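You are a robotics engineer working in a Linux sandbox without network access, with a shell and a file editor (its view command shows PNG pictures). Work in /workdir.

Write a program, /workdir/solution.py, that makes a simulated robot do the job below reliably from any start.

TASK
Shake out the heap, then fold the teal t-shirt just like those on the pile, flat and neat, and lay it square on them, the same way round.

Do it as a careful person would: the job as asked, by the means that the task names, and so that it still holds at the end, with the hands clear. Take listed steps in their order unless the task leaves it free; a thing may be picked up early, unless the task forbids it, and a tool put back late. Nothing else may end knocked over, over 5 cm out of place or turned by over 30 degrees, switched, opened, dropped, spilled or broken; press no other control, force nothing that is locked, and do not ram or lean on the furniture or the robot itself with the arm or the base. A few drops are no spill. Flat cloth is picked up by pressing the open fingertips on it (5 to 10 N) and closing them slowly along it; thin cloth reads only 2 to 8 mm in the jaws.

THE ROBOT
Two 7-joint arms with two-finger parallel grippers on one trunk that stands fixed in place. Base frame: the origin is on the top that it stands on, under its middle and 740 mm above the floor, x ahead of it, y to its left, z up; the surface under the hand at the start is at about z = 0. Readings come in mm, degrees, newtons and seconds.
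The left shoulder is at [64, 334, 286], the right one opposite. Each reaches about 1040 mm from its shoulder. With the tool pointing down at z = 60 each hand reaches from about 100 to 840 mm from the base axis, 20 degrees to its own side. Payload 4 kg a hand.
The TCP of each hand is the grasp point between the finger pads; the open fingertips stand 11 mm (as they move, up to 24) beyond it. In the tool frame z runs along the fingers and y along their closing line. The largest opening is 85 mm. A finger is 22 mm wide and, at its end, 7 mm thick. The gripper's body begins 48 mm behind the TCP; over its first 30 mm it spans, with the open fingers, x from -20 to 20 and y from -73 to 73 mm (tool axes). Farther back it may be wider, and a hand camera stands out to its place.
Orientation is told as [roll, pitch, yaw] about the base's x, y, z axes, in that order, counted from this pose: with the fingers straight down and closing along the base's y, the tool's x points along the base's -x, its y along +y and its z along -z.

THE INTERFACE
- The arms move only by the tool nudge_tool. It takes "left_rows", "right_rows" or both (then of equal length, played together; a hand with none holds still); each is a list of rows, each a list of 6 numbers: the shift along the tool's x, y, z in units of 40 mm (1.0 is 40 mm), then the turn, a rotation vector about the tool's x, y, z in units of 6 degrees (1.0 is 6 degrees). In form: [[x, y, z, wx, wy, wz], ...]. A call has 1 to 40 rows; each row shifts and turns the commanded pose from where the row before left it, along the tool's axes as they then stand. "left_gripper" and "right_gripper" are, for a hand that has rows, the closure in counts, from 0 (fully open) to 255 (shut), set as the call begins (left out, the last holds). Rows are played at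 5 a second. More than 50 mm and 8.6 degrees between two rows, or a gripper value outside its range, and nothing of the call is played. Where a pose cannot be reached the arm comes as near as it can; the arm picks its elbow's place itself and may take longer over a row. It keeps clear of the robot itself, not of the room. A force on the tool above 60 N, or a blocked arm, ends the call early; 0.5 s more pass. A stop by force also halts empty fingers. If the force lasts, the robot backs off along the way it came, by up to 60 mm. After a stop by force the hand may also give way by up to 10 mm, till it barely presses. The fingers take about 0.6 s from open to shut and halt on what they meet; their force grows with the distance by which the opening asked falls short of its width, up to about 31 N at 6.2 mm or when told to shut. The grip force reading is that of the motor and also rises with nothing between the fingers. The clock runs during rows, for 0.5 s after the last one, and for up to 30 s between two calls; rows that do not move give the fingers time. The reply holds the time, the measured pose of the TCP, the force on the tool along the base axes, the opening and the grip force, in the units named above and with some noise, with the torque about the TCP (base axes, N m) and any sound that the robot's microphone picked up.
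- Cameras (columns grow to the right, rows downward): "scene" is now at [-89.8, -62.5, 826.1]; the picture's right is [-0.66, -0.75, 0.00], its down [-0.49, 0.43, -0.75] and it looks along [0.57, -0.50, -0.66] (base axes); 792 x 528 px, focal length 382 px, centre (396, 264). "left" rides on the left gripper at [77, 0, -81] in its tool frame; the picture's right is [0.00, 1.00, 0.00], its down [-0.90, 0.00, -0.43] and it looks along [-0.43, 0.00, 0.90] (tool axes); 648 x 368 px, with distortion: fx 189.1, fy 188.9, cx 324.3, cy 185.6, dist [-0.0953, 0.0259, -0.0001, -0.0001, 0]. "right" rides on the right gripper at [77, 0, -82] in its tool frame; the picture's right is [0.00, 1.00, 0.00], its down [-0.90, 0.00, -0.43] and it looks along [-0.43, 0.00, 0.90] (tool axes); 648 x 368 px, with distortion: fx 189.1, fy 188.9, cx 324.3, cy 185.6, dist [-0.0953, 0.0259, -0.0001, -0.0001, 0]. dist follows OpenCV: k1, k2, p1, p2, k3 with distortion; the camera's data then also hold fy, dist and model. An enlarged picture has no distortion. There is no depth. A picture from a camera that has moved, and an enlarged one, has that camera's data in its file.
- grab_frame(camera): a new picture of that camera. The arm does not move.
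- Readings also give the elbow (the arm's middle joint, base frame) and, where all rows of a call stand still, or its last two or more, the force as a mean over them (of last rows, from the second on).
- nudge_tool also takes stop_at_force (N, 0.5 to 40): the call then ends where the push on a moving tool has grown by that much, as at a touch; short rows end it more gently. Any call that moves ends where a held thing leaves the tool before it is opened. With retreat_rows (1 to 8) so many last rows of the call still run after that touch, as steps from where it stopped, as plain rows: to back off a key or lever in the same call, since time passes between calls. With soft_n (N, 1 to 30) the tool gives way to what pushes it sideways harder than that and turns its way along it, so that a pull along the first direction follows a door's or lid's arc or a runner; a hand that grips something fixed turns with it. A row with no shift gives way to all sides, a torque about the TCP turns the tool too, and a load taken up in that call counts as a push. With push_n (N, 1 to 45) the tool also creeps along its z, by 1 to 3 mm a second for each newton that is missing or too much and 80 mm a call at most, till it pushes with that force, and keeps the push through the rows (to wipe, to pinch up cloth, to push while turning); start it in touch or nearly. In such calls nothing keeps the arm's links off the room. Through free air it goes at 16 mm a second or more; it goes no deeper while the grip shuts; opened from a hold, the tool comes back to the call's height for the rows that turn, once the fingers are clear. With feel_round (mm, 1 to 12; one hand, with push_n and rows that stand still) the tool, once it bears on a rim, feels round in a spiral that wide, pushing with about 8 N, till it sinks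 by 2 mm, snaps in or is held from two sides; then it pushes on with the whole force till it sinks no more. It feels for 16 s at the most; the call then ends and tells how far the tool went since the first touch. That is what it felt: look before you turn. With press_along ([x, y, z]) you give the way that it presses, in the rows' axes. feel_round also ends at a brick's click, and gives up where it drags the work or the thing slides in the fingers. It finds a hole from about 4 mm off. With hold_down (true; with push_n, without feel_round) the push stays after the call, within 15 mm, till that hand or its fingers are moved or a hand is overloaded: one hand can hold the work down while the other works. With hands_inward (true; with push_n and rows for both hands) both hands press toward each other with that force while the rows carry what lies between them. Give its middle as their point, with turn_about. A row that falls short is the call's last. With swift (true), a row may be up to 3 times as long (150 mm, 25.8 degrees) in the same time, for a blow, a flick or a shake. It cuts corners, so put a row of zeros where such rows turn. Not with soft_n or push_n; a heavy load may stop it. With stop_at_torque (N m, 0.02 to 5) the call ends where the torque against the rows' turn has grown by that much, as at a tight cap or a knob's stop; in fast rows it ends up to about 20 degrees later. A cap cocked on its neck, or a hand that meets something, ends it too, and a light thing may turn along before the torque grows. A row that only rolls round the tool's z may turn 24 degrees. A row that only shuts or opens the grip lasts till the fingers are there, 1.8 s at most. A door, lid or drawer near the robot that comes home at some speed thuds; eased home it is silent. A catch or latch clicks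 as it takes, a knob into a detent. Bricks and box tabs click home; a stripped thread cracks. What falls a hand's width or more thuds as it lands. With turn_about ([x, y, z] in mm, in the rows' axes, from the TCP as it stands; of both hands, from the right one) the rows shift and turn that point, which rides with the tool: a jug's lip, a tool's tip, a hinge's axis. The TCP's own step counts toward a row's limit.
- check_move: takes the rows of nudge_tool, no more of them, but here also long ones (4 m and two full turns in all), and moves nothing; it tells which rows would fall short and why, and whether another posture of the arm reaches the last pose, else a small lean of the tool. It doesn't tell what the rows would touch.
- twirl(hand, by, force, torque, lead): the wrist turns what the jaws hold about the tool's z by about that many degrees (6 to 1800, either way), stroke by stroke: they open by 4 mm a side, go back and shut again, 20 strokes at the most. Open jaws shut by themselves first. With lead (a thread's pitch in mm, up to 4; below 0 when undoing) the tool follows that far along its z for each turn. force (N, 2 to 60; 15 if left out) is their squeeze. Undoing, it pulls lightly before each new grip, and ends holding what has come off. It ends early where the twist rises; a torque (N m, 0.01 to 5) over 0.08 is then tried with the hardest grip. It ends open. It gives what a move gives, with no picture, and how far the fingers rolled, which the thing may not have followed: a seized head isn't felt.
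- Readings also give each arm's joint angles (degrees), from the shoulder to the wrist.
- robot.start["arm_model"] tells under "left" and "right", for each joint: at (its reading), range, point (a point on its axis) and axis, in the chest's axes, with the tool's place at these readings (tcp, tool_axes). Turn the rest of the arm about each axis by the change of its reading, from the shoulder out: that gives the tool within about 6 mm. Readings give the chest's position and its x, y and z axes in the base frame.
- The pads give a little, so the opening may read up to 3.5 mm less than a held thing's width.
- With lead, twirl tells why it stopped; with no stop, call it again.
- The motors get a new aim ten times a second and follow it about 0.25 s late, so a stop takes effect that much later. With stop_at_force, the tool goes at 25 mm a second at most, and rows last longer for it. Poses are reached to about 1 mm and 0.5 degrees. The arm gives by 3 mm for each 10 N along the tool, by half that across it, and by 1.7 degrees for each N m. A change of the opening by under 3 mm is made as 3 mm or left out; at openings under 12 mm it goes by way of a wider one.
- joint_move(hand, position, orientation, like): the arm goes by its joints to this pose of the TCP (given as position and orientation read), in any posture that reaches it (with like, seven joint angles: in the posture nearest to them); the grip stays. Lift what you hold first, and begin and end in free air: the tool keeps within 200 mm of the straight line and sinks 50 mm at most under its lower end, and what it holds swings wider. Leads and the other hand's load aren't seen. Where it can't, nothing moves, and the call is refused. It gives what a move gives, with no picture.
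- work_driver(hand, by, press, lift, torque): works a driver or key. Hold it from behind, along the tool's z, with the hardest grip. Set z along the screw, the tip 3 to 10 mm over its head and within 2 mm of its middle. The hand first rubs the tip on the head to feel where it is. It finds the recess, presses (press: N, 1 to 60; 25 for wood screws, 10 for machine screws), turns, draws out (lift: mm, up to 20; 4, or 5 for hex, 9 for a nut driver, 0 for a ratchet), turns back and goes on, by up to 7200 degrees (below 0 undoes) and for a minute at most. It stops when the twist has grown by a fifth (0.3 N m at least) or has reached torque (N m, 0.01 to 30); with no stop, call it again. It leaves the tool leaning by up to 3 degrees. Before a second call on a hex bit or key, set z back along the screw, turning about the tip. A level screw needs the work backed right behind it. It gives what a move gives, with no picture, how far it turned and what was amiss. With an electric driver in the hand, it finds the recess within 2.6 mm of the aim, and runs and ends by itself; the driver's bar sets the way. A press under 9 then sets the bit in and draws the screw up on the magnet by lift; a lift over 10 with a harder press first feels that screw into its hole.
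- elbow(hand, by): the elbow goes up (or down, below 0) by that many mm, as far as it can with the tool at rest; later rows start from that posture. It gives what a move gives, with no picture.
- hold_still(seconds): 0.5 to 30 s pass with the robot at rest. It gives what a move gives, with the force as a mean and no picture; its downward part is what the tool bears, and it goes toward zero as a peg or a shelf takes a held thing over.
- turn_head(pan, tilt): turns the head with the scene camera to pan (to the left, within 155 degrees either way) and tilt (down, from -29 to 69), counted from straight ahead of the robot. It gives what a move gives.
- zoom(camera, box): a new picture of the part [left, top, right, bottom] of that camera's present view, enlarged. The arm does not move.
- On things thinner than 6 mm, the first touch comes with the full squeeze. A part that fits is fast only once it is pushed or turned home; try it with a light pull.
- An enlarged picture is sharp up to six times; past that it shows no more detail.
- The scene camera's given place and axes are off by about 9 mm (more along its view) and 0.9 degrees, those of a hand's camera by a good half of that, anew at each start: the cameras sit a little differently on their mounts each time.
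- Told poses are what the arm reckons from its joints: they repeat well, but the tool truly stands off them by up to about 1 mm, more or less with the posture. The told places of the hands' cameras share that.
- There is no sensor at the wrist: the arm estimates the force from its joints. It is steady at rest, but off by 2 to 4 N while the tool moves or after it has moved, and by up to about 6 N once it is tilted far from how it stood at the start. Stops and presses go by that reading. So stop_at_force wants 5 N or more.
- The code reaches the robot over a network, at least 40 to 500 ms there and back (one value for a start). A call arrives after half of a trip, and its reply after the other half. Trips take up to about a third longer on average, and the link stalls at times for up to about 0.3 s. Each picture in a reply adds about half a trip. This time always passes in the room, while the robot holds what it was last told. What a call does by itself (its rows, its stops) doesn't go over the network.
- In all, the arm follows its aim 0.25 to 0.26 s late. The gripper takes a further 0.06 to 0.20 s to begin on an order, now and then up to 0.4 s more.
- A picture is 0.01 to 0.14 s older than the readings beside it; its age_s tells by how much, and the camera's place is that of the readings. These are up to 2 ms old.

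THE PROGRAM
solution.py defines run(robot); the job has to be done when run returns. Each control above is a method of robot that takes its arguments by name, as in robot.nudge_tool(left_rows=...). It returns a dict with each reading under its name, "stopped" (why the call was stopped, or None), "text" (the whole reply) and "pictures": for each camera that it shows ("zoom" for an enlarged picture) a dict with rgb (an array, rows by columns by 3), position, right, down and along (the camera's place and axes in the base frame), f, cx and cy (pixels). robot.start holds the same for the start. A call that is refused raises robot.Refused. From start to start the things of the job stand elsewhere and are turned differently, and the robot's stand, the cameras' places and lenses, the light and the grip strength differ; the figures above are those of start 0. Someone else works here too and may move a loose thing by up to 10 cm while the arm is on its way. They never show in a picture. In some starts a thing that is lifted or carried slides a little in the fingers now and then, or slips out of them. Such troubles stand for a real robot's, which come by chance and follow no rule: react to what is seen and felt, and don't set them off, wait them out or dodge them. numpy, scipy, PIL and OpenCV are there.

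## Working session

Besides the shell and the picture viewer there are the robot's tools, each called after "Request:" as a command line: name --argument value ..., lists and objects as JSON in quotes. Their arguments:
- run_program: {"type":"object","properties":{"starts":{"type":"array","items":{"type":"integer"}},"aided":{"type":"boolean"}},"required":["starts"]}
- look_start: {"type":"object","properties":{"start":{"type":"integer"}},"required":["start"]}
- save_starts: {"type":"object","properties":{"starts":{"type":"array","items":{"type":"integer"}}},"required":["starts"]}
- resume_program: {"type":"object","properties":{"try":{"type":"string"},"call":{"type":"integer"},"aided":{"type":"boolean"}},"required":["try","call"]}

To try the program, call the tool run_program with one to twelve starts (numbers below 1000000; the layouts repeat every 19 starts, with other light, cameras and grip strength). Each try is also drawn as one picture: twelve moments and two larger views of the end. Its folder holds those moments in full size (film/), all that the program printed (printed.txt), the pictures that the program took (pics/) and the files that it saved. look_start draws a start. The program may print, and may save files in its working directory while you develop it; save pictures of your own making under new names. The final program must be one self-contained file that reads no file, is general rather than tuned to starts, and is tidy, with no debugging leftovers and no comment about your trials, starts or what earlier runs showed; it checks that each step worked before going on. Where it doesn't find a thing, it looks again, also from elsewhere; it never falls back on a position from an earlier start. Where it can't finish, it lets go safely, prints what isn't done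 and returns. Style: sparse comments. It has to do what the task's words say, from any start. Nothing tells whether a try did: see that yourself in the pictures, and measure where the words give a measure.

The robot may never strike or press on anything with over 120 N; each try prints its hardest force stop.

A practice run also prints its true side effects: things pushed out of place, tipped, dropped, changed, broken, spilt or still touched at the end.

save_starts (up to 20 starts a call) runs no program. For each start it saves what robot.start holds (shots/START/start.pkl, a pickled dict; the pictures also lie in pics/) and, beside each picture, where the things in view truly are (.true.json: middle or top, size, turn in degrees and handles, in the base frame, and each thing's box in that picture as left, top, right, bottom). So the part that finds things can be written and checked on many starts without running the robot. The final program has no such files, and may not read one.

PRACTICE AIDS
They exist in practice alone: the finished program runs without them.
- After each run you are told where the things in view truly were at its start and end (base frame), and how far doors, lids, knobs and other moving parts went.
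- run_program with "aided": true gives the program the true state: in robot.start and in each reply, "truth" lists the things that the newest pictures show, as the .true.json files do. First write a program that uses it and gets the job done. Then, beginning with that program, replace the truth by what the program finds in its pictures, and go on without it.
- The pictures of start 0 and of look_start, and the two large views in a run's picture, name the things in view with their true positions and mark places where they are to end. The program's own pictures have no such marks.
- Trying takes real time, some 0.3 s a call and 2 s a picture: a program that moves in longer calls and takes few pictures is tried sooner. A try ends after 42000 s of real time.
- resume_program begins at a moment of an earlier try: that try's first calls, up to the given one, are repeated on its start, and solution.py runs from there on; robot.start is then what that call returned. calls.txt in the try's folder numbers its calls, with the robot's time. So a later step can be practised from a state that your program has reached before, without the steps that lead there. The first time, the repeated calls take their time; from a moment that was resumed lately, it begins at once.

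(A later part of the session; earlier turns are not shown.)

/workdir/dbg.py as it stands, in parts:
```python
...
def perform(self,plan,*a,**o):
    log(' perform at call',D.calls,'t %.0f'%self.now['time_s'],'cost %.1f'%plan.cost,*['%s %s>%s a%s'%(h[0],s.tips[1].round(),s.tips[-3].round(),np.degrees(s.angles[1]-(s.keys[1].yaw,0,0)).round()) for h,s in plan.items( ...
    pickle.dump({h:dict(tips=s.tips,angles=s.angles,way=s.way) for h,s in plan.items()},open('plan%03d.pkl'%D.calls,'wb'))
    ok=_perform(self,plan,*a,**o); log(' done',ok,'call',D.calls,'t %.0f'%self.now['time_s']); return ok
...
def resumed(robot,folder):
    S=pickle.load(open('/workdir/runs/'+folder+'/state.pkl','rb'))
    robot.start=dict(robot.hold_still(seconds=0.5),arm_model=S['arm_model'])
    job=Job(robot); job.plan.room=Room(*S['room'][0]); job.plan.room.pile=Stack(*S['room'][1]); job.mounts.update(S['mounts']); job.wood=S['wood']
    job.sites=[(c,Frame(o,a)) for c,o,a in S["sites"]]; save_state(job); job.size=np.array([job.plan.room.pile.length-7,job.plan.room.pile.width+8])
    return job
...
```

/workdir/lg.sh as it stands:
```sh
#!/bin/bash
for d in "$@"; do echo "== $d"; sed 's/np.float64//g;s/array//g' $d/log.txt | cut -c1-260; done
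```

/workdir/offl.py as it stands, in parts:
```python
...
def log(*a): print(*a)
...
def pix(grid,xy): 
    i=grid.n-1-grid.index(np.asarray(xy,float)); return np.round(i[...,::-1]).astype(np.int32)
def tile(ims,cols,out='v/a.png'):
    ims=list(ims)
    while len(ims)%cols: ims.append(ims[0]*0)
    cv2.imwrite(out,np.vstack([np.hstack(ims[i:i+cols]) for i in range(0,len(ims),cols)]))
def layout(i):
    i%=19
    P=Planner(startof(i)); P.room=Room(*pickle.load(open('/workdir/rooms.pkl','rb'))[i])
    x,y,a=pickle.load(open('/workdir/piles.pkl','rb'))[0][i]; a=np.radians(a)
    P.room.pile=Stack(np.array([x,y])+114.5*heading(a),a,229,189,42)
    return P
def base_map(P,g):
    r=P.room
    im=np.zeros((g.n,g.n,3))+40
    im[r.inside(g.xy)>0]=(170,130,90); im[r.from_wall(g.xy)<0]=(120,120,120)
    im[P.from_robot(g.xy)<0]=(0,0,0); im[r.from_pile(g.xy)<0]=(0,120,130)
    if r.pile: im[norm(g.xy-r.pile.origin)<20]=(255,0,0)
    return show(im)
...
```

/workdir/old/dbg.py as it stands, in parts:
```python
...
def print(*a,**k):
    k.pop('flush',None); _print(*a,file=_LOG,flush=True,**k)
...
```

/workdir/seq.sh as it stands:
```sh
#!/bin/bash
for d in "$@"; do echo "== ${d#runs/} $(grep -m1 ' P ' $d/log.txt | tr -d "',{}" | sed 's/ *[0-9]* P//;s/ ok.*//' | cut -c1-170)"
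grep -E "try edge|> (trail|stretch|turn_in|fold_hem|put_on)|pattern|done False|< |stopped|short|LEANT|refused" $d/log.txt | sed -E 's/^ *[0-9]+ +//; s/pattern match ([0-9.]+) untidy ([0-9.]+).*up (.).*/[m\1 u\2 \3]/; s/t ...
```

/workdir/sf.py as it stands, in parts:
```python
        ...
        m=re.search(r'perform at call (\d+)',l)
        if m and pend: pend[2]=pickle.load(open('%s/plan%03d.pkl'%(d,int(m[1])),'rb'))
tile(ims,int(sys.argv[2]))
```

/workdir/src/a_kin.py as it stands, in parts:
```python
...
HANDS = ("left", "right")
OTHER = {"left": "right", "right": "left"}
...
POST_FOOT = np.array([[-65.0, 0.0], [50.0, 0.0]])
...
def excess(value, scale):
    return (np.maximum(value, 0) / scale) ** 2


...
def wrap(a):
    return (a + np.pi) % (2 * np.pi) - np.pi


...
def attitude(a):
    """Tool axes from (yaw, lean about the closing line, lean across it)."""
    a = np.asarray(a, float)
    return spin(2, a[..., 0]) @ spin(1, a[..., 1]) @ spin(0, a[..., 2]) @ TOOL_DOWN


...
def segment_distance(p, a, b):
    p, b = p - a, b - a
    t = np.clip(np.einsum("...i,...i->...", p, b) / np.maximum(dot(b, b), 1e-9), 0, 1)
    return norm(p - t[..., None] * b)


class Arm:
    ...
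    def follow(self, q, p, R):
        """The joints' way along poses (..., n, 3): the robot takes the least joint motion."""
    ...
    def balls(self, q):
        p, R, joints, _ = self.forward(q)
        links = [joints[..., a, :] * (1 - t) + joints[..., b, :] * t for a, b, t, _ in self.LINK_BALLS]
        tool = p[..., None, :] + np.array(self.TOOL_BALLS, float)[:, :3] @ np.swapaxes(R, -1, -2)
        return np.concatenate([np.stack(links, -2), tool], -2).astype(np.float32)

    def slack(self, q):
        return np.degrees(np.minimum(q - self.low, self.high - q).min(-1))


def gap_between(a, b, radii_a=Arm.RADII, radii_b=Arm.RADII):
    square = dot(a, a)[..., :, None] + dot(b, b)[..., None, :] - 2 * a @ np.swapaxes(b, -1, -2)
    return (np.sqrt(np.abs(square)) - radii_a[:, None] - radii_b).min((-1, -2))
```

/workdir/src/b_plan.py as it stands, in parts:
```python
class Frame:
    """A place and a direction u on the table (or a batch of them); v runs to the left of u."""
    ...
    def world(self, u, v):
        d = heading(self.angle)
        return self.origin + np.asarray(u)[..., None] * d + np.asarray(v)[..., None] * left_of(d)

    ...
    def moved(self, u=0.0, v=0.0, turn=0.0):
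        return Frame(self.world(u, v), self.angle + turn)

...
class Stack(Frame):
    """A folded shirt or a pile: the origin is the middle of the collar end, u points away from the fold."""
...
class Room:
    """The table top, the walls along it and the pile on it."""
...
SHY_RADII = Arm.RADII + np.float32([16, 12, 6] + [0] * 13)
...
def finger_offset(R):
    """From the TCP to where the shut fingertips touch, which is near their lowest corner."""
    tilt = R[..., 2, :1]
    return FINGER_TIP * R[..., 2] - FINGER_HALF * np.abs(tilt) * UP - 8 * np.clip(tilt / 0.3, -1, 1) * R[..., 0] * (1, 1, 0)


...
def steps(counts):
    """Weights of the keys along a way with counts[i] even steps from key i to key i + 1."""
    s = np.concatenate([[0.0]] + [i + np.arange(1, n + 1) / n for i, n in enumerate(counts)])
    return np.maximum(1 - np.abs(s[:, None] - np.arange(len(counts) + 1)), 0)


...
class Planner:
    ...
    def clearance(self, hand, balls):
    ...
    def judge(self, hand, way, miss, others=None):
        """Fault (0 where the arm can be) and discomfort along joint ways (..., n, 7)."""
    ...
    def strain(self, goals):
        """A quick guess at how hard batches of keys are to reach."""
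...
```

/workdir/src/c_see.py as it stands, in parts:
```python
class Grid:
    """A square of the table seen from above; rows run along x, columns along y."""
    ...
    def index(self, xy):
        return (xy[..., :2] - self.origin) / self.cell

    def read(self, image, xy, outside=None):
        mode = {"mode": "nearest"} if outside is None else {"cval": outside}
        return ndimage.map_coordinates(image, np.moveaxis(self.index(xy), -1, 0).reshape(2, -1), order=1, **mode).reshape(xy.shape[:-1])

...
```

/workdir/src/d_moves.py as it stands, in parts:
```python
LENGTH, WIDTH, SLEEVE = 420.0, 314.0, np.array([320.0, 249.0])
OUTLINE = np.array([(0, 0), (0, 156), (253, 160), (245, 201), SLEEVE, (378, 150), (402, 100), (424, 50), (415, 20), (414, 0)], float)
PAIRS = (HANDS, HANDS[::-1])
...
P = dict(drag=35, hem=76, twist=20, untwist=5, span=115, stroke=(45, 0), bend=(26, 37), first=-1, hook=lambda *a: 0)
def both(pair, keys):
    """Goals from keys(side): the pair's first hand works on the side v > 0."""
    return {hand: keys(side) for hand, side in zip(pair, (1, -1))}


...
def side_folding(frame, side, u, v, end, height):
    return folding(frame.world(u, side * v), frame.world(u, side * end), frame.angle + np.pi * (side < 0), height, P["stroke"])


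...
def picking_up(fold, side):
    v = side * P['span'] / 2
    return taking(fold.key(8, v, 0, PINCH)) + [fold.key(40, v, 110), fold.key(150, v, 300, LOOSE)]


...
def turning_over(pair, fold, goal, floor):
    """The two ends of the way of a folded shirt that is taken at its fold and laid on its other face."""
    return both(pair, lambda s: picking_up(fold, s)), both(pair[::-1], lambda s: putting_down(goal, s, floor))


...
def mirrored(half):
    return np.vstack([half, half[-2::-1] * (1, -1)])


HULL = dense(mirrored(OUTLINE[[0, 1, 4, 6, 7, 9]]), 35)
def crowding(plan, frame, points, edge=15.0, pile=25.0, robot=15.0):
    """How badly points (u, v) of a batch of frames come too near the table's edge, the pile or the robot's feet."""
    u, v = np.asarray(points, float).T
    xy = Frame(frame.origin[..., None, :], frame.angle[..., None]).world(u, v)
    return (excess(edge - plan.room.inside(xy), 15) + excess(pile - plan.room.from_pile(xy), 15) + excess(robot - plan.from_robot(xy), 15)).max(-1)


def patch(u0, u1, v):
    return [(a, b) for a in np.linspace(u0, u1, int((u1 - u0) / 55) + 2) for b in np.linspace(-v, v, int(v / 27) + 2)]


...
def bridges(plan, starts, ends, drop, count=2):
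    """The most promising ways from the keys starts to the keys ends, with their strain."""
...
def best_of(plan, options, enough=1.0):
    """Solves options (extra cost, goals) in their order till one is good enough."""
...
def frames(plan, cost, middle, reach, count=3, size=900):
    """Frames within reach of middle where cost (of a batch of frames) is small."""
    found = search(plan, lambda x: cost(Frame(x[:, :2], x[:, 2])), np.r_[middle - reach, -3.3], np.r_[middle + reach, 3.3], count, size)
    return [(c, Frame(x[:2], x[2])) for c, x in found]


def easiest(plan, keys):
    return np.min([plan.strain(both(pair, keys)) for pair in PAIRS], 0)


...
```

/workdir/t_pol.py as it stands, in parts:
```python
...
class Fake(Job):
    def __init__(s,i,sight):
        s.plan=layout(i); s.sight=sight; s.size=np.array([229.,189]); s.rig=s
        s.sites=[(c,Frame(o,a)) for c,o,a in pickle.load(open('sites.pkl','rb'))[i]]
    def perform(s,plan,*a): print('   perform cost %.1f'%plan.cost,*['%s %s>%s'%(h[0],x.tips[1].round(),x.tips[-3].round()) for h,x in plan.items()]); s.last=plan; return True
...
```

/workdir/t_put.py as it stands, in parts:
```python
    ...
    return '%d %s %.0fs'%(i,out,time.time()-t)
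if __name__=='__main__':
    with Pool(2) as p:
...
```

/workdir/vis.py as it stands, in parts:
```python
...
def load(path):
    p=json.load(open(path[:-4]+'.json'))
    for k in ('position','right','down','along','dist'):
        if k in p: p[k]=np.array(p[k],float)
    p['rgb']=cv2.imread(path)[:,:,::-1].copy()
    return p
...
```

```bash
cd /workdir && grep -H -E " side -?1 line|SPOILT|packet|strip" runs/039_*/log.txt | sed 's/np.float64//g; s/runs.039_start//; s/.log.txt//' | sed -E 's/([0-9]+)\.[0-9]+/\1/g; s/: +[0-9]+ /: /; s/ +/ /g' | grep -v again | awk -F: '{if($1!=p){printf "\n%s:",$1;p=$1}; printf " |%s",$2}' | sed 's/side //g; s/line //g; s/SPOILT a did not fold straight/XS/g;s/SPOILT the shirt did not fold up neatly/XP/g; s/moves /m/g; s/ sides[^|]*end/ e/g'; echo; for n in 191 190; do ./seq.sh runs/039_start$n | sed -E 's/m0\.[0-9]+ //g'; done
```

```text
190: | 1 [73. 90] got [61 96] m2 (45, 14) 0 | 1 [73. 90] got [66 99] m2 (20, 0) 0 | 1 [73. 90] got [ 77 103] m2 (45, 0) 0 | -1 [72. 82] got [83 97] m2 (45, 0) 0 | XS | 1 [73. 90] got [66 93] m2 (45, 14) 0 | -1 [77 87] got [83. 87] m2 (45, 14) 0 | strip 426 170 7 8 e 381 | packet 205 169 4 12
191: | 1 [73. 91] got [ 88. 102] m2 (45, 0) 0 | 1 [73. 91] got [81 97] m2 (45, 14) 0 |11470 1 [73. 91] got [ 75 105] m3 (20, 0) 0 |11470 XS |13627 1 [73. 91] got [ 84 109] m2 (45, 0) 0 |13627 XS |16239 1 [73. 91] got [ 64 100] m2 (45, 14) 0 |16324 -1 [78 85] got [72 87] m1 (45, 14) 0 |16324 strip 423 168 7 13 e 372 |16490 packet 210 183 4 5 |16513 SPOILT the pile is out of reach
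193: | 1 [73. 91] got [71 83] m1 (45, 14) -1 | 1 [73. 91] got [76 90] m1 (20, 0) -1 | 1 [73. 91] got [74 92. ] m1 (45, 0) -1 | -1 [73 89] got [84 89] m1 (45, 0) -1 | strip 432 171 4 5 e 393 | packet 210 177 2 1
194: | 1 [73. 91] got [89 95] m1 (45, 0) -1 | 1 [73. 91] got [86 88] m2 (45, 14) -1 | 1 [73. 91] got [72 84. ] m2 (20, 0) -1 | -1 [74 92] got [68 84] m1 (20, 0) -1 | strip 431 156 5 7 e 393 | SPOILT the hem is out of reach | 1 [73. 91] got [61 88] m1 (45, 0) -1 | -1 [80 90] got [93 98. ] m2 (45, 0) -1 | strip 420 173 6 11 e 369 | packet 206 178 4 11
195: | 1 [73. 91] got [54 87] m1 (20, 0) 0 | 1 [73. 91] got [76 93] m1 (45, 0) 0 | 1 [73. 91] got [67 79. ] m1 (45, 14) 0 | -1 [77 95] got [73 76] m1 (45, 14) 0 | XS | 1 [73. 91] got [84 96] m1 (20, 0) 0 | -1 [68 86] got [63 73. ] m1 (20, 0) 0 | strip 432 160 5 7 e 391 | packet 425 158 5 7 | XP | 1 [73. 91] got [75 92] m1 (45, 0) 0 | -1 [73 89] got [77 84] m1 (45, 0) 0 | strip 435 167 5 6 e 397 | packet 208 173 2 2
196: | 1 [73. 91] got [62 77] m1 (45, 14) -1 | 1 [73. 91] got [68 86] m1 (20, 0) -1 | 1 [73. 91] got [75 90] m1 (45, 0) -1 | -1 [73 89] got [101 94] m3 (45, 0) -1 | XS | 1 [73. 91] got [51 87] m1 (45, 14) -1 | XS | 1 [73. 91] got [70 82] m1 (20, 0) -1 | -1 [75 94. ] got [79 91] m2 (20, 0) -1 | strip 428 166 4 6 e 384 | packet 211 171 2 2
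197: | 1 [73. 91.] got [70 84] m1 (20, 0) 0 | 1 [73. 91.] got [79 84] m1 (45, 0) 0 | 1 [73. 91.] got [70. 71] m1 (45, 14) 0 | XS | 1 [73. 91.] got [67 70] m1 (20, 0) 0 | XS | 1 [73. 91.] got [81. 88] m1 (45, 0) 0 | -1 [70 90] got [68 89] m1 (45, 0) 0 | strip 428 166 5 7 e 384 | packet 209 175 2 2
199: | 1 [73. 91] got [65 83] m1 (20, 0) -1 | 1 [73. 91] got [78 95] m1 (45, 0) -1 | 1 [73. 91] got [73 92] m2 (45, 14) -1 | -1 [74 88] got [65 80] m1 (45, 14) -1 | strip 430 157 5 8 e 386 | packet 209 168 3 9
200: | 1 [73. 91.] got [76 82] m1 (45, 0) -1 | 1 [73. 91.] got [70 85] m1 (45, 14) -1 | 1 [73. 91.] got [73 81] m1 (20, 0) -1 | -1 [74 93] got [66. 76] m1 (20, 0) -1 | XS | 1 [73. 91.] got [79 90] m1 (45, 0) -1 | -1 [71 89] got [75 89] m1 (45, 0) -1 | strip 419 170 5 11 e 364 | packet 208 174 2 3
202: | 1 [73. 91] got [65 79] m1 (20, 0) -1 | 1 [73. 91] got [98 94] m2 (45, 0) -1 | 1 [73. 91] got [86 86] m2 (45, 14) -1 | -1 [67 91] got [82 83] m1 (45, 14) -1 | strip 429 167 2 7 e 388 | packet 214 171 3 2
204: | 1 [73. 90] got [59 80] m1 (45, 14) 0 | 1 [73. 90] got [63 83] m1 (20, 0) 0 | 1 [73. 90] got [59 88] m1 (45, 0) 0 | -1 [81 89] got [82. 87] m1 (45, 0) 0 | strip 430 160 6 8 e 393 | packet 211 167 3 3
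== 039_start191 
trail stretch [u12.1 F] e-1F x e-1T x trail stretch [u11.7 F] e2F x e2T [u2.5 T] e1T x e3T [u5.6 F] e2F [u1.3 F] e1F x e-1F [u1.3 F] e1F x e-1F x e1T x e3F [u3.4 F] e2F [u1.3 F] e1F x e-1F [u1.2 F] e1F x e-1F x e1T x e-1T [u1.7 T] e-1T [u0.5 F] e1F x e-1F x e1T x e2F [u1.5 F] turn_in turn_in [u3.8 F] e-1F short! FAIL [u1.4 F] e1F x e-1F [u1.4 F] e1F x e1T x e-1F x e2F x e3F [u1.1 F] e1F x e1T x e-1F x e2F x e3F [u1.3 F] e1F x e-1F [u0.8 F] e1F x e-1F x e1T x e2F [u1.7 F] e1F refused! FAIL [u1.9 F] e-1F [u1.6 F] e1F x e-1F x e1T x e3F [u1.0 F] e-1F x e1F x e2F x e-1T [u2.3 F] e3F [u0.5 T] e-1T [u0.6 F] e1F x e-1F x e1T x e-1T [u3.2 T] e3T [u2.9 F] e2F x e1F [u2.1 F] e-1F x e1F short! short! short! FAIL [u2.4 F] e-1F x e-1T [u2.4 T] e3T [u1.1 F] turn_in turn_in [u3.8 F] e-1F x e-1T [u0.6 T] e-1T [u1.4 F] e3F [u0.9 F] e1F x e-1F x e1T x e2F x e-1T [u3.0 T] e3T [u4.9 F] e2F x e1F x e2T [u1.8 T] e-1T [u0.5 F] e1F x e-1F x e1T x e-1T [u1.5 T] e3T x e1T x e3F [u1.3 T] e1T x e-1T refused! [u0.8 F] e1F x e-1F x e1T x e2F [u2.0 F] e-1F x e1F x e-1T [u2.1 T] e3T [u4.6 F] e2F [u1.6 F] turn_in turn_in turn_in [u3.7 F] e-1F [u1.6 F] e1F x e-1F [u1.8 F] e1F x e1T x e-1F [u1.9 F] e1F x e1T x e2F x e3F [u1.4 F] e1F x e1T x e-1F [u3.2 F] e2F x e1F x e2T x e1T x e-1F x e-1T [u4.9 T] e2T x e-1T [u1.2 F] e3F [u1.0 F] turn_in turn_in [u3.6 F] e-1F x e-1T [u1.0 T] e3T [u4.7 F] e1F [u1.6 F] e3F [u2.3 F] e1F x e-1F short! stopped! LEANT! short! LEANT! FAIL [u2.3 F] e1F x e-1F [u2.3 F] e1F x e1T x e-1F short! FAIL [u2.4 F] e1F x e1T x e2F x e3F [u2.0 F] e1F x e1T x e-1F [u1.8 F] e1F x e1T x e-1F [u1.3 F] turn_in turn_in turn_in fold_hem put_on_pile 
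== 039_start190 
trail stretch [u9.7 T] e1T x e3T [u3.8 F] e2F [u1.7 F] e-1F x e1F x e-1T x e1T x e3F [u1.3 F] e1F x e-1F x e1T x e-1T x e2F [u1.6 F] e-1F x e1F x e-1T x e1T x e3F [u1.2 F] e1F x e-1F x e1T FAIL [u1.2 F] turn_in turn_in [u4.3 F] e-1F x e-1T x trail stretch [u9.4 F] e-1F [u3.4 F] e3F [u1.4 F] e1F x e-1F x e1T [u1.4 T] e3T [u2.1 F] e-1F [u1.8 F] e1F x e-1F x e1T [u2.3 T] e3T [u1.4 F] turn_in turn_in [u4.1 F] e-1F [u4.4 F] e3F [u1.1 F] e1F x e-1F x e1T [u1.5 T] e3T [u1.6 F] e-1F [u1.9 F] e3F [u1.5 F] e1F x e-1F x e1T [u1.2 T] e3T [u1.2 F] turn_in turn_in turn_in turn_in [u9.6 F] trail stretch [u4.8 F] e-1F [u0.6 F] turn_in turn_in turn_in turn_in fold_hem put_on_pile 
```

```bash
cd /workdir && python3 fm.py runs/039_*
```

```text
039_start190 fold med -120 max -122 collar 104 sides med 88 -82 max 92 -93 L 226 W 185 ink 5068.0 [-41.   9.] neck [83. 13.] eye [-3. 14.]
039_start193 fold med -122 max -123 collar 109 sides med 82 -87 max 84 -89 L 232 W 173 ink 5216.0 [-51.  -5.] neck [ 70. -16.] eye [ 13. -21.]
039_start194 fold med -116 max -130 collar 108 sides med 90 -88 max 95 -91 L 238 W 186 ink 4608.0 [-37.  -6.] neck [88.  3.] eye [  7. -24.]
039_start195 fold med -113 max -115 collar 106 sides med 84 -85 max 86 -87 L 221 W 173 ink 4848.0 [-35.  -2.] neck [69. -8.] eye [7. 6.]
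039_start196 fold med -115 max -117 collar 105 sides med 83 -86 max 85 -87 L 222 W 172 ink 4972.0 [-39.  -7.] neck [ 92. -13.] eye [-13.  -9.]
039_start197 fold med -116 max -119 collar 106 sides med 87 -83 max 90 -88 L 225 W 177 ink 5028.0 [-39.   2.] neck [89. 13.] eye [-9. 21.]
039_start199 fold med -110 max -113 collar 111 sides med 82 -87 max 84 -89 L 224 W 173 ink 4840.0 [-36.   2.] neck [89. 10.] eye [11.  4.]
039_start200 fold med -111 max -115 collar 105 sides med 91 -94 max 95 -97 L 221 W 192 ink 4176.0 [-36.   5.] neck [88. -3.] eye [-14. -18.]
039_start202 fold med -116 max -119 collar 107 sides med 81 -96 max 83 -107 L 226 W 190 ink 5168.0 [-47.  -6.] neck [98. -7.] eye [  4. -20.]
039_start204 fold med -114 max -120 collar 106 sides med 90 -84 max 93 -88 L 226 W 181 ink 4964.0 [-29.   4.] neck [90. 12.] eye [-20.  -1.]
```

View /workdir/v/a.png

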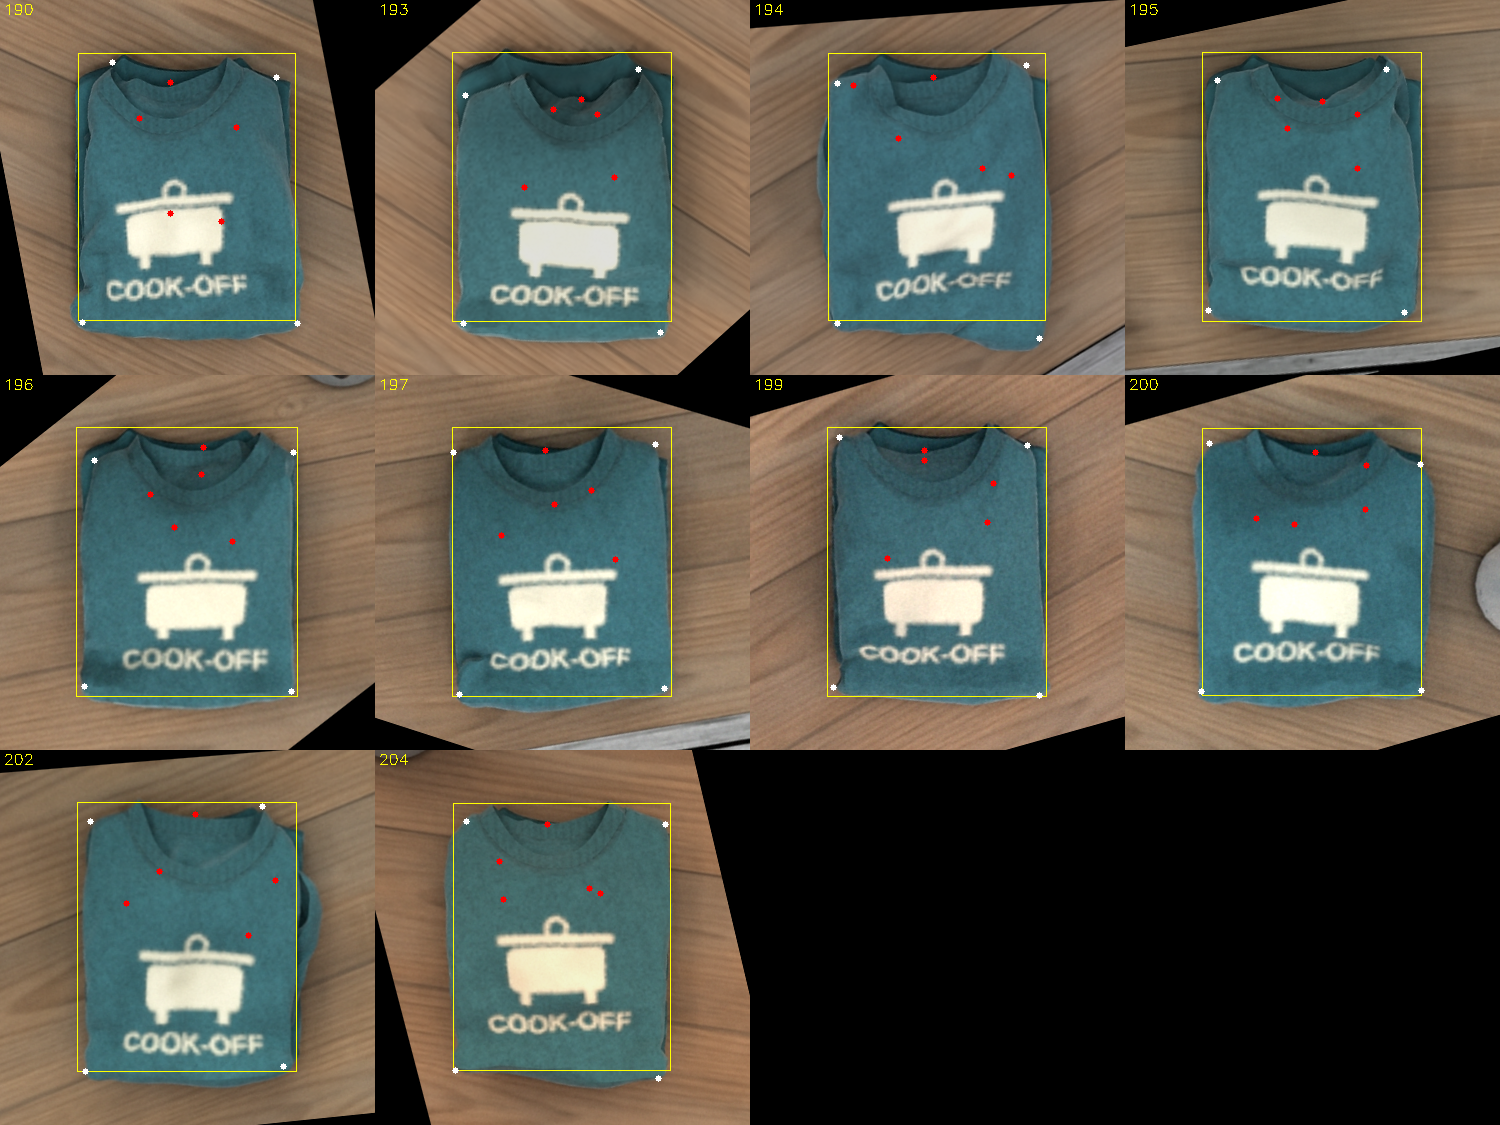

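```bash
cd /workdir && grep -h -B3 -A1 "LEANT" runs/039_*/log.txt | sed 's/np.float64//g;s/array//g' | cut -c1-330; cat > st.py <<'E'
from offl import *
import sys
def draw(P,sites,label):
    g=Grid((100,0),900,3.6); im=base_map(P,g)
    for k,(c,f) in reversed(list(enumerate(sites))):
        cv2.polylines(im,[pix(g,f.world(*mirrored(OUTLINE).T))],True,(255,255,255) if k==0 else (200,120,0),1+(k==0))
    for a in P.arms.values(): cv2.circle(im,tuple(pix(g,a.shoulder[:2]).tolist()),int(750/g.cell),(0,0,200),1)
    cv2.putText(im,label+' '+' '.join('%.1f'%c for c,_ in sites),(3,14),0,0.5,(0,255,255),1); return im
if __name__=='__main__':
    ims=[]
    for d in sys.argv[1:]:
        n=int(d.split('start')[1]); S=pickle.load(open(d+'/state.pkl','rb'))
        ims.append(draw(layout(n),[(c,Frame(o,a)) for c,o,a in S['sites']],'%d L%d'%(n,n%19)))
    tile(ims,3)
E
python3 st.py runs/039_start{190,191,196,194,195} runs/038_start179
```

```text
14762   revise 48.4200037599491 52.61788192792181
14816   short 1287 [('right', ([-211.,  316.,  318.])), ('left', ([-199.,  313.,  318.]))] [('right', [-661.3, 290.0, 350.5], [147.5, 71.6, 36.9, 2.1, -6.7, 52.6, 27.2], [-4.2, -1.3, 3.5], 'free 70'), ('left', [-416.6, 446.2, 350.3], [156.8, 16.2, -31.3, 87.6, -13.1, 63.0, -36.6], [2.6, -1.5, -1.3], 'free 121')] gap 148
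14867   stopped 1288 nudge_tool stopped in row 11 (right hand): the arm was blocked; the commanded pose is now the measured one
14867   LEANT 1288 the right wrist leant on something, up to 56 N
14867   short 1288 [('right', ([-32.,  76.,  49.])), ('left', ([-42.,  65.,  45.]))] [('right', [-482.0, 50.1, 81.9], [175.0, 55.9, 20.0, 84.3, 51.3, 37.2, 5.5], [-4.0, -1.5, 2.3], 'free -52'), ('left', [-258.9, 198.4, 77.8], [141.4, 29.9, -16.5, 120.1, 6.8, 34.6, -16.6], [1.7, -0.7, 1.2], 'free 60')] gap 162
14898   LEANT 1289 the right wrist leant on something, up to 11 N
14915   jaws 26 [2.7, 3.5] > [26.1, 26.5] Fz [2.0, 2.7] [1.0, 1.4]
--
 4770   jaws 0 [34.4, 34.0] > [3.2, 4.4] Fz [1.1, 5.5] [3.9, 5.4]
 4873   short 300 [('right', ([-150.,  323.,  299.])), ('left', ([-157.,  308.,  279.]))] [('right', [123.0, 342.9, 333.2], [54.8, 47.0, -30.3, 51.2, -20.4, 72.5, -27.8], [3.3, 2.0, -0.6], 'free 3'), ('left', [400.3, 466.1, 312.4], [-2.7, -14.1, 15.6, 127.3, 8.7, 32.4, -12.1], [1.1, 1.7, 2.1], 'free 92')] gap 32
 4884   short 301 [('right', ([-151.,  324.,  299.])), ('left', ([-146.,  286.,  257.]))] [('right', [122.8, 343.4, 333.2], [54.8, 47.0, -30.3, 51.2, -20.4, 72.3, -27.9], [3.3, 2.5, -0.6], 'free 3'), ('left', [411.2, 444.1, 290.0], [-4.1, -10.7, 9.5, 129.2, 12.0, 29.0, -20.0], [-0.9, 1.3, 0.3], 'free 116')] gap 15
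 4894   LEANT 302 the left upper arm leant on something, up to 5 N
 4894   short 302 [('right', ([-147.,  318.,  295.])), ('left', ([-142.,  278.,  250.]))] [('right', [126.8, 337.6, 328.5], [54.2, 46.4, -30.1, 52.9, -20.5, 71.7, -28.0], [4.4, 4.1, -1.0], 'free 4'), ('left', [415.2, 436.0, 283.2], [-4.4, -9.5, 7.1, 129.3, 13.6, 28.5, -23.3], [0.2, 1.1, 1.4], 'free 124')] gap 14
 4922   LEANT 303 the left upper arm leant on something, up to 4 N
 4922   jaws 26 [3.2, 4.0] > [26.0, 26.0] Fz [-1.0, 1.4] [-2.4, 1.1]
```

View /workdir/v/a.png

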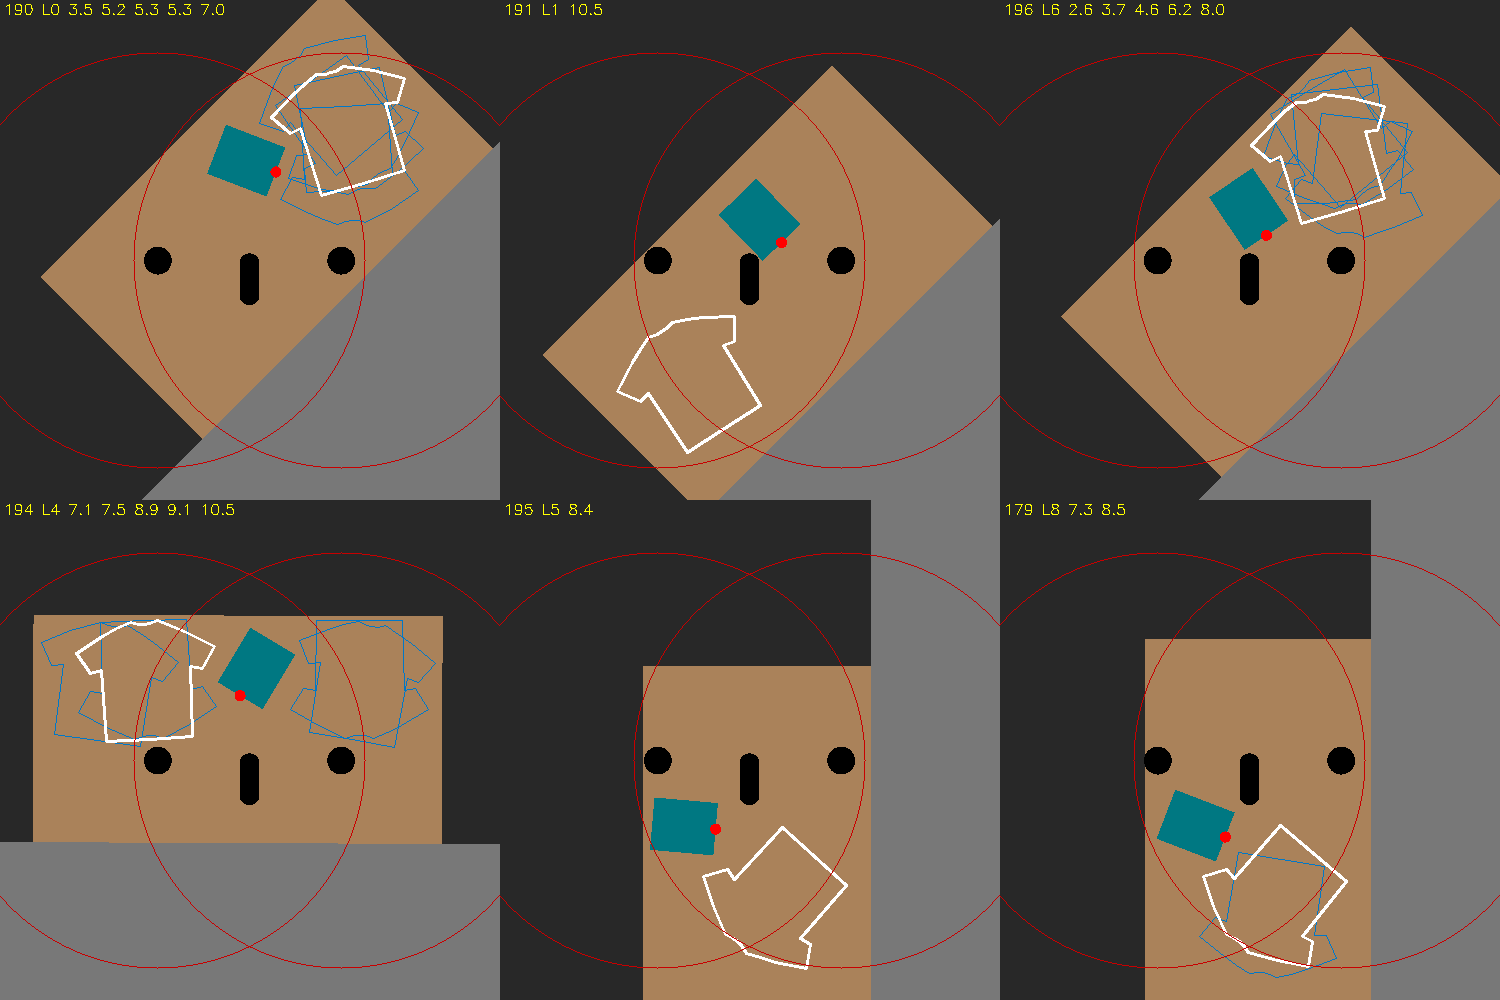

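```bash
cd /workdir && cat > /tmp/p.py <<'E'
from offl import *
import re
rows=[]
for d in sorted(glob.glob('runs/03[89]_*')):
    if not os.path.exists(d+'/state.pkl'): continue
    n=int(d.split('start')[1]); P=layout(n); S=pickle.load(open(d+'/state.pkl','rb')); P.room=Room(*S['room'][0]); P.room.pile=Stack(*S['room'][1])
    blocks=re.split(r'perform at call ',open(d+'/log.txt').read())[1:]
    for b in blocks:
        b=b[:b.index(' done')] if ' done' in b else b
        c=int(b.split()[0]); pl=pickle.load(open('%s/plan%03d.pkl'%(d,c),'rb'))
        rv=re.findall(r'revise ([\d.]+) ([\d.]+)',b); short='short' in b and 'held thing' not in b
        ways={}
        for h,s in pl.items():
            along=steps([8]*(len(s['tips'])-1)); R=attitude(along@s['angles']); ways[h]=P.arms[h].follow(s['way'][0],along@s['tips']-finger_offset(R),R)
        B={h:P.arms[h].balls(w[0]) for h,w in ways.items()}
        f=max(P.judge(h,*ways[h],B.get(OTHER[h]))[0][1:].max() for h in pl)
        W=np.degrees(np.vstack([w[0] for w in ways.values()]))
        free=min(P.clearance(h,B[h]).min() for h in pl); gap=gap_between(B['left'],B['right'],SHY_RADII,SHY_RADII).min() if len(pl)==2 else 99
        sl=min(P.arms[h].slack(ways[h][0]).min() for h in pl); lean=max(np.degrees(np.abs(s['angles'][:,1:]).max()) for s in pl.values())
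        rows.append((n,c,float(b.split('cost')[1].split()[0]),f,np.abs(W[:,5]).min(),W[:,3].min(),free,gap,sl,lean,float(rv[0][0]) if rv else 0,min([float(x[1]) for x in rv]) if rv else 0,short))
A=np.array(rows,float); pickle.dump(A,open('/tmp/A.pkl','wb'))
print(len(A),'plans; revised',(A[:,10]>0).sum(),'short',A[:,12].sum())
print('start call cost fine q6 q4 free gap slack lean rev0 revbest short')
for r in A[(A[:,10]>1.5)|(A[:,12]>0)|(A[:,3]>3)]: print(*['%.1f'%x if k in(2,3,10,11) else '%.0f'%x for k,x in enumerate(r)])
print(np.percentile(A[:,[2,4,5,6,7,8]],[2,5,10,25,50,75,90,97],axis=0))
E
python3 - <<'E'
import sys; sys.path.insert(0,'/workdir'); exec(open('/tmp/p.py').read())
E
```

```text
524 plans; revised 47 short 8.0
start call cost fine q6 q4 free gap slack lean rev0 revbest short
171 31 1.3 0.9 44 54 47 99 1 18 15.1 7.3 0
171 154 2.0 3.4 0 13 7 -5 11 41 0.7 0.0 0
179 148 1.4 3.6 8 7 10 143 5 80 110.4 12.1 1
183 172 1.7 2.0 18 23 3 -2 4 59 0.0 0.0 1
190 535 0.2 0.0 52 37 20 99 10 16 2.5 0.0 0
191 316 2.2 7.9 13 6 -15 25 2 85 120.9 10.8 1
191 590 2.1 0.0 9 29 6 18 4 46 6.2 0.0 0
191 608 1.2 0.0 24 22 9 91 3 44 3.1 0.0 0
191 635 1.4 0.0 27 23 4 100 4 47 0.0 0.0 1
191 799 1.5 0.0 12 18 2 30 4 53 4.5 0.0 0
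191 949 2.9 0.0 0 24 9 21 2 45 2.2 0.0 0
191 1128 1.2 0.0 31 16 13 126 7 60 14.5 0.0 0
191 1212 0.9 0.0 30 25 12 20 5 44 4.7 0.0 0
191 1280 1.0 22.1 0 12 24 79 7 85 80.6 48.4 1
191 1294 1.4 10.1 13 14 4 38 7 80 21.6 7.4 0
191 1313 1.1 20.5 2 6 8 142 4 76 81.1 41.1 1
191 1376 1.5 1.5 12 18 4 21 4 82 2.3 0.0 0
194 277 1.4 0.0 10 25 25 34 3 43 64.8 0.0 0
195 96 1.1 0.0 26 23 5 26 6 56 2.8 0.0 0
195 132 1.0 0.0 8 24 17 121 7 81 5.6 0.0 0
195 165 1.2 4.3 9 22 12 59 9 71 6.7 2.6 0
195 606 0.6 0.0 25 36 17 99 8 51 6.3 0.0 0
196 88 1.1 2.3 8 9 26 53 7 50 2.1 0.0 0
197 140 1.0 1.2 14 18 24 134 8 82 2.0 0.3 0
199 258 1.3 0.0 18 24 24 17 14 60 5.6 0.0 0
202 98 1.7 0.0 9 26 -0 30 2 85 0.0 0.0 1
202 293 1.6 0.0 18 34 0 14 10 44 0.0 0.0 1
204 119 1.2 0.0 14 39 6 17 6 48 1.7 0.0 0
[[  0.    0.4  13.2  -0.3   5.7   1.9]
 [  0.    1.7  16.2   1.8  11.1   2.5]
 [  0.    7.3  18.5   5.4  16.6   3.6]
 [  0.2  16.   25.4  13.7  26.6   5.9]
 [  0.5  22.5  30.7  26.1  56.1   8.9]
 [  1.   31.2  41.1  46.5  99.   11.7]
 [  1.5  41.5  72.1  61.2 102.2  18.2]
 [  2.1  54.2 113.2  62.  147.4  32. ]]
```

```bash
cd /workdir && cat > /tmp/p.py <<'E'
from offl import *
from multiprocessing import Pool
heaps=pickle.load(open('piles.pkl','rb'))[1]
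def one(i):
    plan=layout(i); heap=np.array(heaps[i][:2],float); pile=plan.room.pile
    shape = np.vstack([HULL, mirrored(OUTLINE), patch(0, 410, 150)])
    def parts(middle):
        site = middle.moved(-210)
        sides = sum(np.min([plan.strain({h: side_folding(site, s, u, v, 215 - v, 10)}) for h in HANDS], 0) for s in (1, -1) for u, v in (SLEEVE, (20, 145)))
        across = excess(110 - segment_distance(POST_FOOT.mean(0), middle.origin, pile.middle), 60) + excess(110 - segment_distance(POST_FOOT.mean(0), middle.origin, heap), 110)
        return [crowding(plan, site, shape, 22, 40, 30) , 0.1 * crowding(plan, site, patch(-70, 0, 150) + patch(420, 490, 150), -120, 0, 0) , across
                ,*[0.4 * easiest(plan, lambda s: keys(site, s)) for keys in (hem_laying, shoulder_laying, hem_folding)],0.4*sides
                , easiest(plan, lambda s: picking_up(middle, s)) , excess(np.abs(wrap(pile.angle - site.angle - np.pi)) - 1.2, 1.5)]
    out=['L%d pile %s %.0f'%(i,pile.middle.round(),np.degrees(pile.angle))]
    for c, middle in frames(plan, lambda m:sum(parts(m)), np.zeros(2), 850, 12, 4000):
        site = middle.moved(-210)
        tasks = [[(0, both(p, lambda s: keys(site, s))) for p in PAIRS] for keys in (hem_laying,shoulder_laying, hem_folding)]
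        tasks.append([(0.1 * strain, goals) for p in PAIRS for strain, goals in bridges(plan, *turning_over(p, site.moved(200), pile.fold, pile.height), 230, 1)])
        r=[best_of(plan, sorted(t, key=lambda o: float(plan.strain(o[1])))) for t in tasks]
        out.append('  %.1f %s@%.0f %s | %s'%(c,middle.origin.round(),np.degrees(wrap(middle.angle)),np.array([float(x) for x in parts(middle)]),' '.join('%.1f'%b.cost if b.fault==0 else 'X%.0f'%b.fault for b in r)))
    return '\n'.join(out[:10])
with Pool(2) as p: print('\n'.join(p.map(one,[1,8,5,0])))
S=pickle.load(open('sites.pkl','rb')); print([(round(float(c),1),Frame(o,a).world(210,0).round(),round(np.degrees(a))) for c,o,a in S[1]])
E
python3 - <<'E'
import sys; sys.path.insert(0,'/workdir'); exec(open('/tmp/p.py').read())
E
```

```text
L1 pile [207. -36.] 224
  4.8 [-347.  112.]@-18 [0.  0.  2.2 0.2 0.9 0.5 0.4 0.5 0. ] | 0.2 0.2 0.2 X6
  5.6 [-377.  272.]@12 [0.  0.  0.7 0.4 0.8 1.  1.4 1.3 0. ] | 0.3 0.3 0.6 X10
  5.6 [-354.  261.]@-169 [0.  0.  0.7 0.9 0.4 1.  1.3 0.5 0.8] | 0.4 0.4 1.0 X12
  5.6 [-351.  272.]@-171 [0.  0.  0.7 0.9 0.4 1.  1.3 0.6 0.8] | 0.4 0.5 0.9 X1
  6.1 [-355.  175.]@-146 [0.  0.  1.3 1.2 0.8 0.8 0.6 0.1 1.4] | 0.7 0.4 1.5 X4
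  6.4 [-353.  216.]@166 [0.  0.  0.9 1.3 1.  1.  1.2 0.7 0.4] | 0.4 1.2 0.4 X8
  6.5 [-355.  143.]@171 [0.  0.  1.7 1.3 0.6 0.4 1.7 0.2 0.5] | 0.3 0.4 0.2 X5
  6.6 [-367.  201.]@35 [0.  0.  1.1 0.8 1.  0.9 1.4 1.5 0. ] | 0.4 0.5 1.0 X5
  6.6 [-345.  105.]@162 [0.  0.1 2.3 1.1 0.1 0.5 2.  0.2 0.3] | 0.2 0.2 0.1 X6
L8 pile [-174.  194.] -111
  2.3 [-418. -107.]@163 [0.  0.  0.1 0.7 0.5 0.4 0.3 0.2 0.1] | 0.3 0.8 0.2 X1
  2.7 [-411.  -98.]@171 [0.1 0.  0.1 0.7 0.8 0.3 0.4 0.2 0.1] | 0.3 1.3 0.2 X0
  3.5 [-422. -125.]@11 [0.  0.  0.1 0.4 0.9 1.  1.1 0.1 0. ] | 1.0 0.3 0.3 X12
  3.8 [-462.  -95.]@139 [0.  0.  0.1 0.9 1.2 0.8 0.4 0.4 0. ] | 0.4 0.3 1.3 X0
  4.1 [-370. -149.]@-173 [0.  0.  0.  0.8 0.8 0.5 1.4 0.3 0.3] | 0.3 1.3 0.2 X3
  4.3 [-440. -148.]@-16 [0.  0.  0.  0.7 0.7 0.6 1.6 0.6 0. ] | 0.5 0.3 0.3 X11
  4.7 [-464.  -75.]@-45 [0.  0.  0.2 1.5 0.7 0.9 0.6 0.5 0.3] | 0.4 0.3 0.8 X13
  5.5 [296.  33.]@-180 [4.  0.2 0.  0.2 0.3 0.2 0.4 0.  0.2] | 0.9 0.2 0.4 X1
  5.6 [-418. -141.]@-165 [0.1 0.  0.  1.6 0.4 1.1 1.4 0.5 0.4] | 0.3 0.4 0.3 X1
L5 pile [-177.  236.] -95
  2.4 [-420. -100.]@162 [0.  0.  0.2 0.7 0.4 0.5 0.3 0.2 0. ] | 0.3 0.7 0.2 X0
  2.5 [-396.  -98.]@171 [0.  0.  0.2 0.6 0.7 0.3 0.5 0.2 0. ] | 0.3 X2 0.2 X2
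  3.0 [-445.  -73.]@4 [0.1 0.  0.3 0.3 0.8 0.9 0.5 0.  0. ] | 0.4 0.3 0.2 X10
  3.4 [-376. -100.]@-174 [0.1 0.  0.2 0.7 0.4 0.3 1.5 0.2 0.1] | 0.2 0.5 0.1 X2
  3.8 [-447.  -93.]@138 [0.  0.  0.2 0.9 1.3 0.7 0.4 0.3 0. ] | 0.4 0.3 1.1 X0
  4.0 [-354. -110.]@-166 [0.5 0.  0.2 0.7 0.2 0.4 1.7 0.2 0.2] | 0.2 0.5 0.1 X1
  4.8 [-446.  -68.]@-40 [0.  0.  0.3 1.5 0.6 0.8 0.6 0.5 0.4] | 0.3 0.3 0.7 X11
  4.8 [-341. -142.]@23 [0.1 0.  0.1 0.5 2.1 0.8 0.8 0.5 0. ] | 1.3 0.3 0.3 X8
  5.0 [-499.  -50.]@176 [0.  0.  0.4 1.2 0.3 1.7 0.6 0.7 0.1] | 0.3 0.2 0.5 X2
L0 pile [420.  12.] 249
  3.1 [ 540. -366.]@14 [0.  0.  0.  0.8 0.3 1.  0.1 0.8 0. ] | 0.3 0.2 0.3 1.6
  3.4 [ 516. -371.]@-162 [0.  0.  0.  0.7 0.6 0.8 0.  0.8 0.5] | 0.3 0.2 0.2 1.7
  3.6 [ 514. -380.]@-171 [0.  0.  0.  0.6 0.7 1.1 0.  0.8 0.4] | 0.3 0.3 0.4 X0
  4.5 [ 616. -335.]@40 [0.2 0.  0.  0.8 0.7 1.  0.5 1.3 0. ] | 0.3 0.2 0.3 0.7
  4.8 [ 577. -348.]@-139 [0.  0.  0.  0.8 0.6 0.9 0.2 1.4 0.9] | 0.2 0.2 0.3 1.1
  4.8 [ 438. -377.]@175 [0.2 0.  0.  1.3 0.6 1.8 0.3 0.5 0.2] | 0.9 0.3 0.5 1.6
  4.8 [ 435. -385.]@-2 [0.1 0.  0.  0.7 1.5 1.5 0.4 0.6 0. ] | 0.3 0.5 0.4 0.5
  4.9 [ 412. -364.]@-180 [0.1 0.  0.  1.9 0.4 1.4 0.3 0.4 0.2] | 1.0 0.2 0.4 X1
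  5.7 [ 538. -364.]@-9 [0.1 0.  0.  1.3 0.7 2.3 0.  1.3 0. ] | 0.5 0.5 X43 0.6
[(8.3, array([ 415., -272.]), 28)]
```

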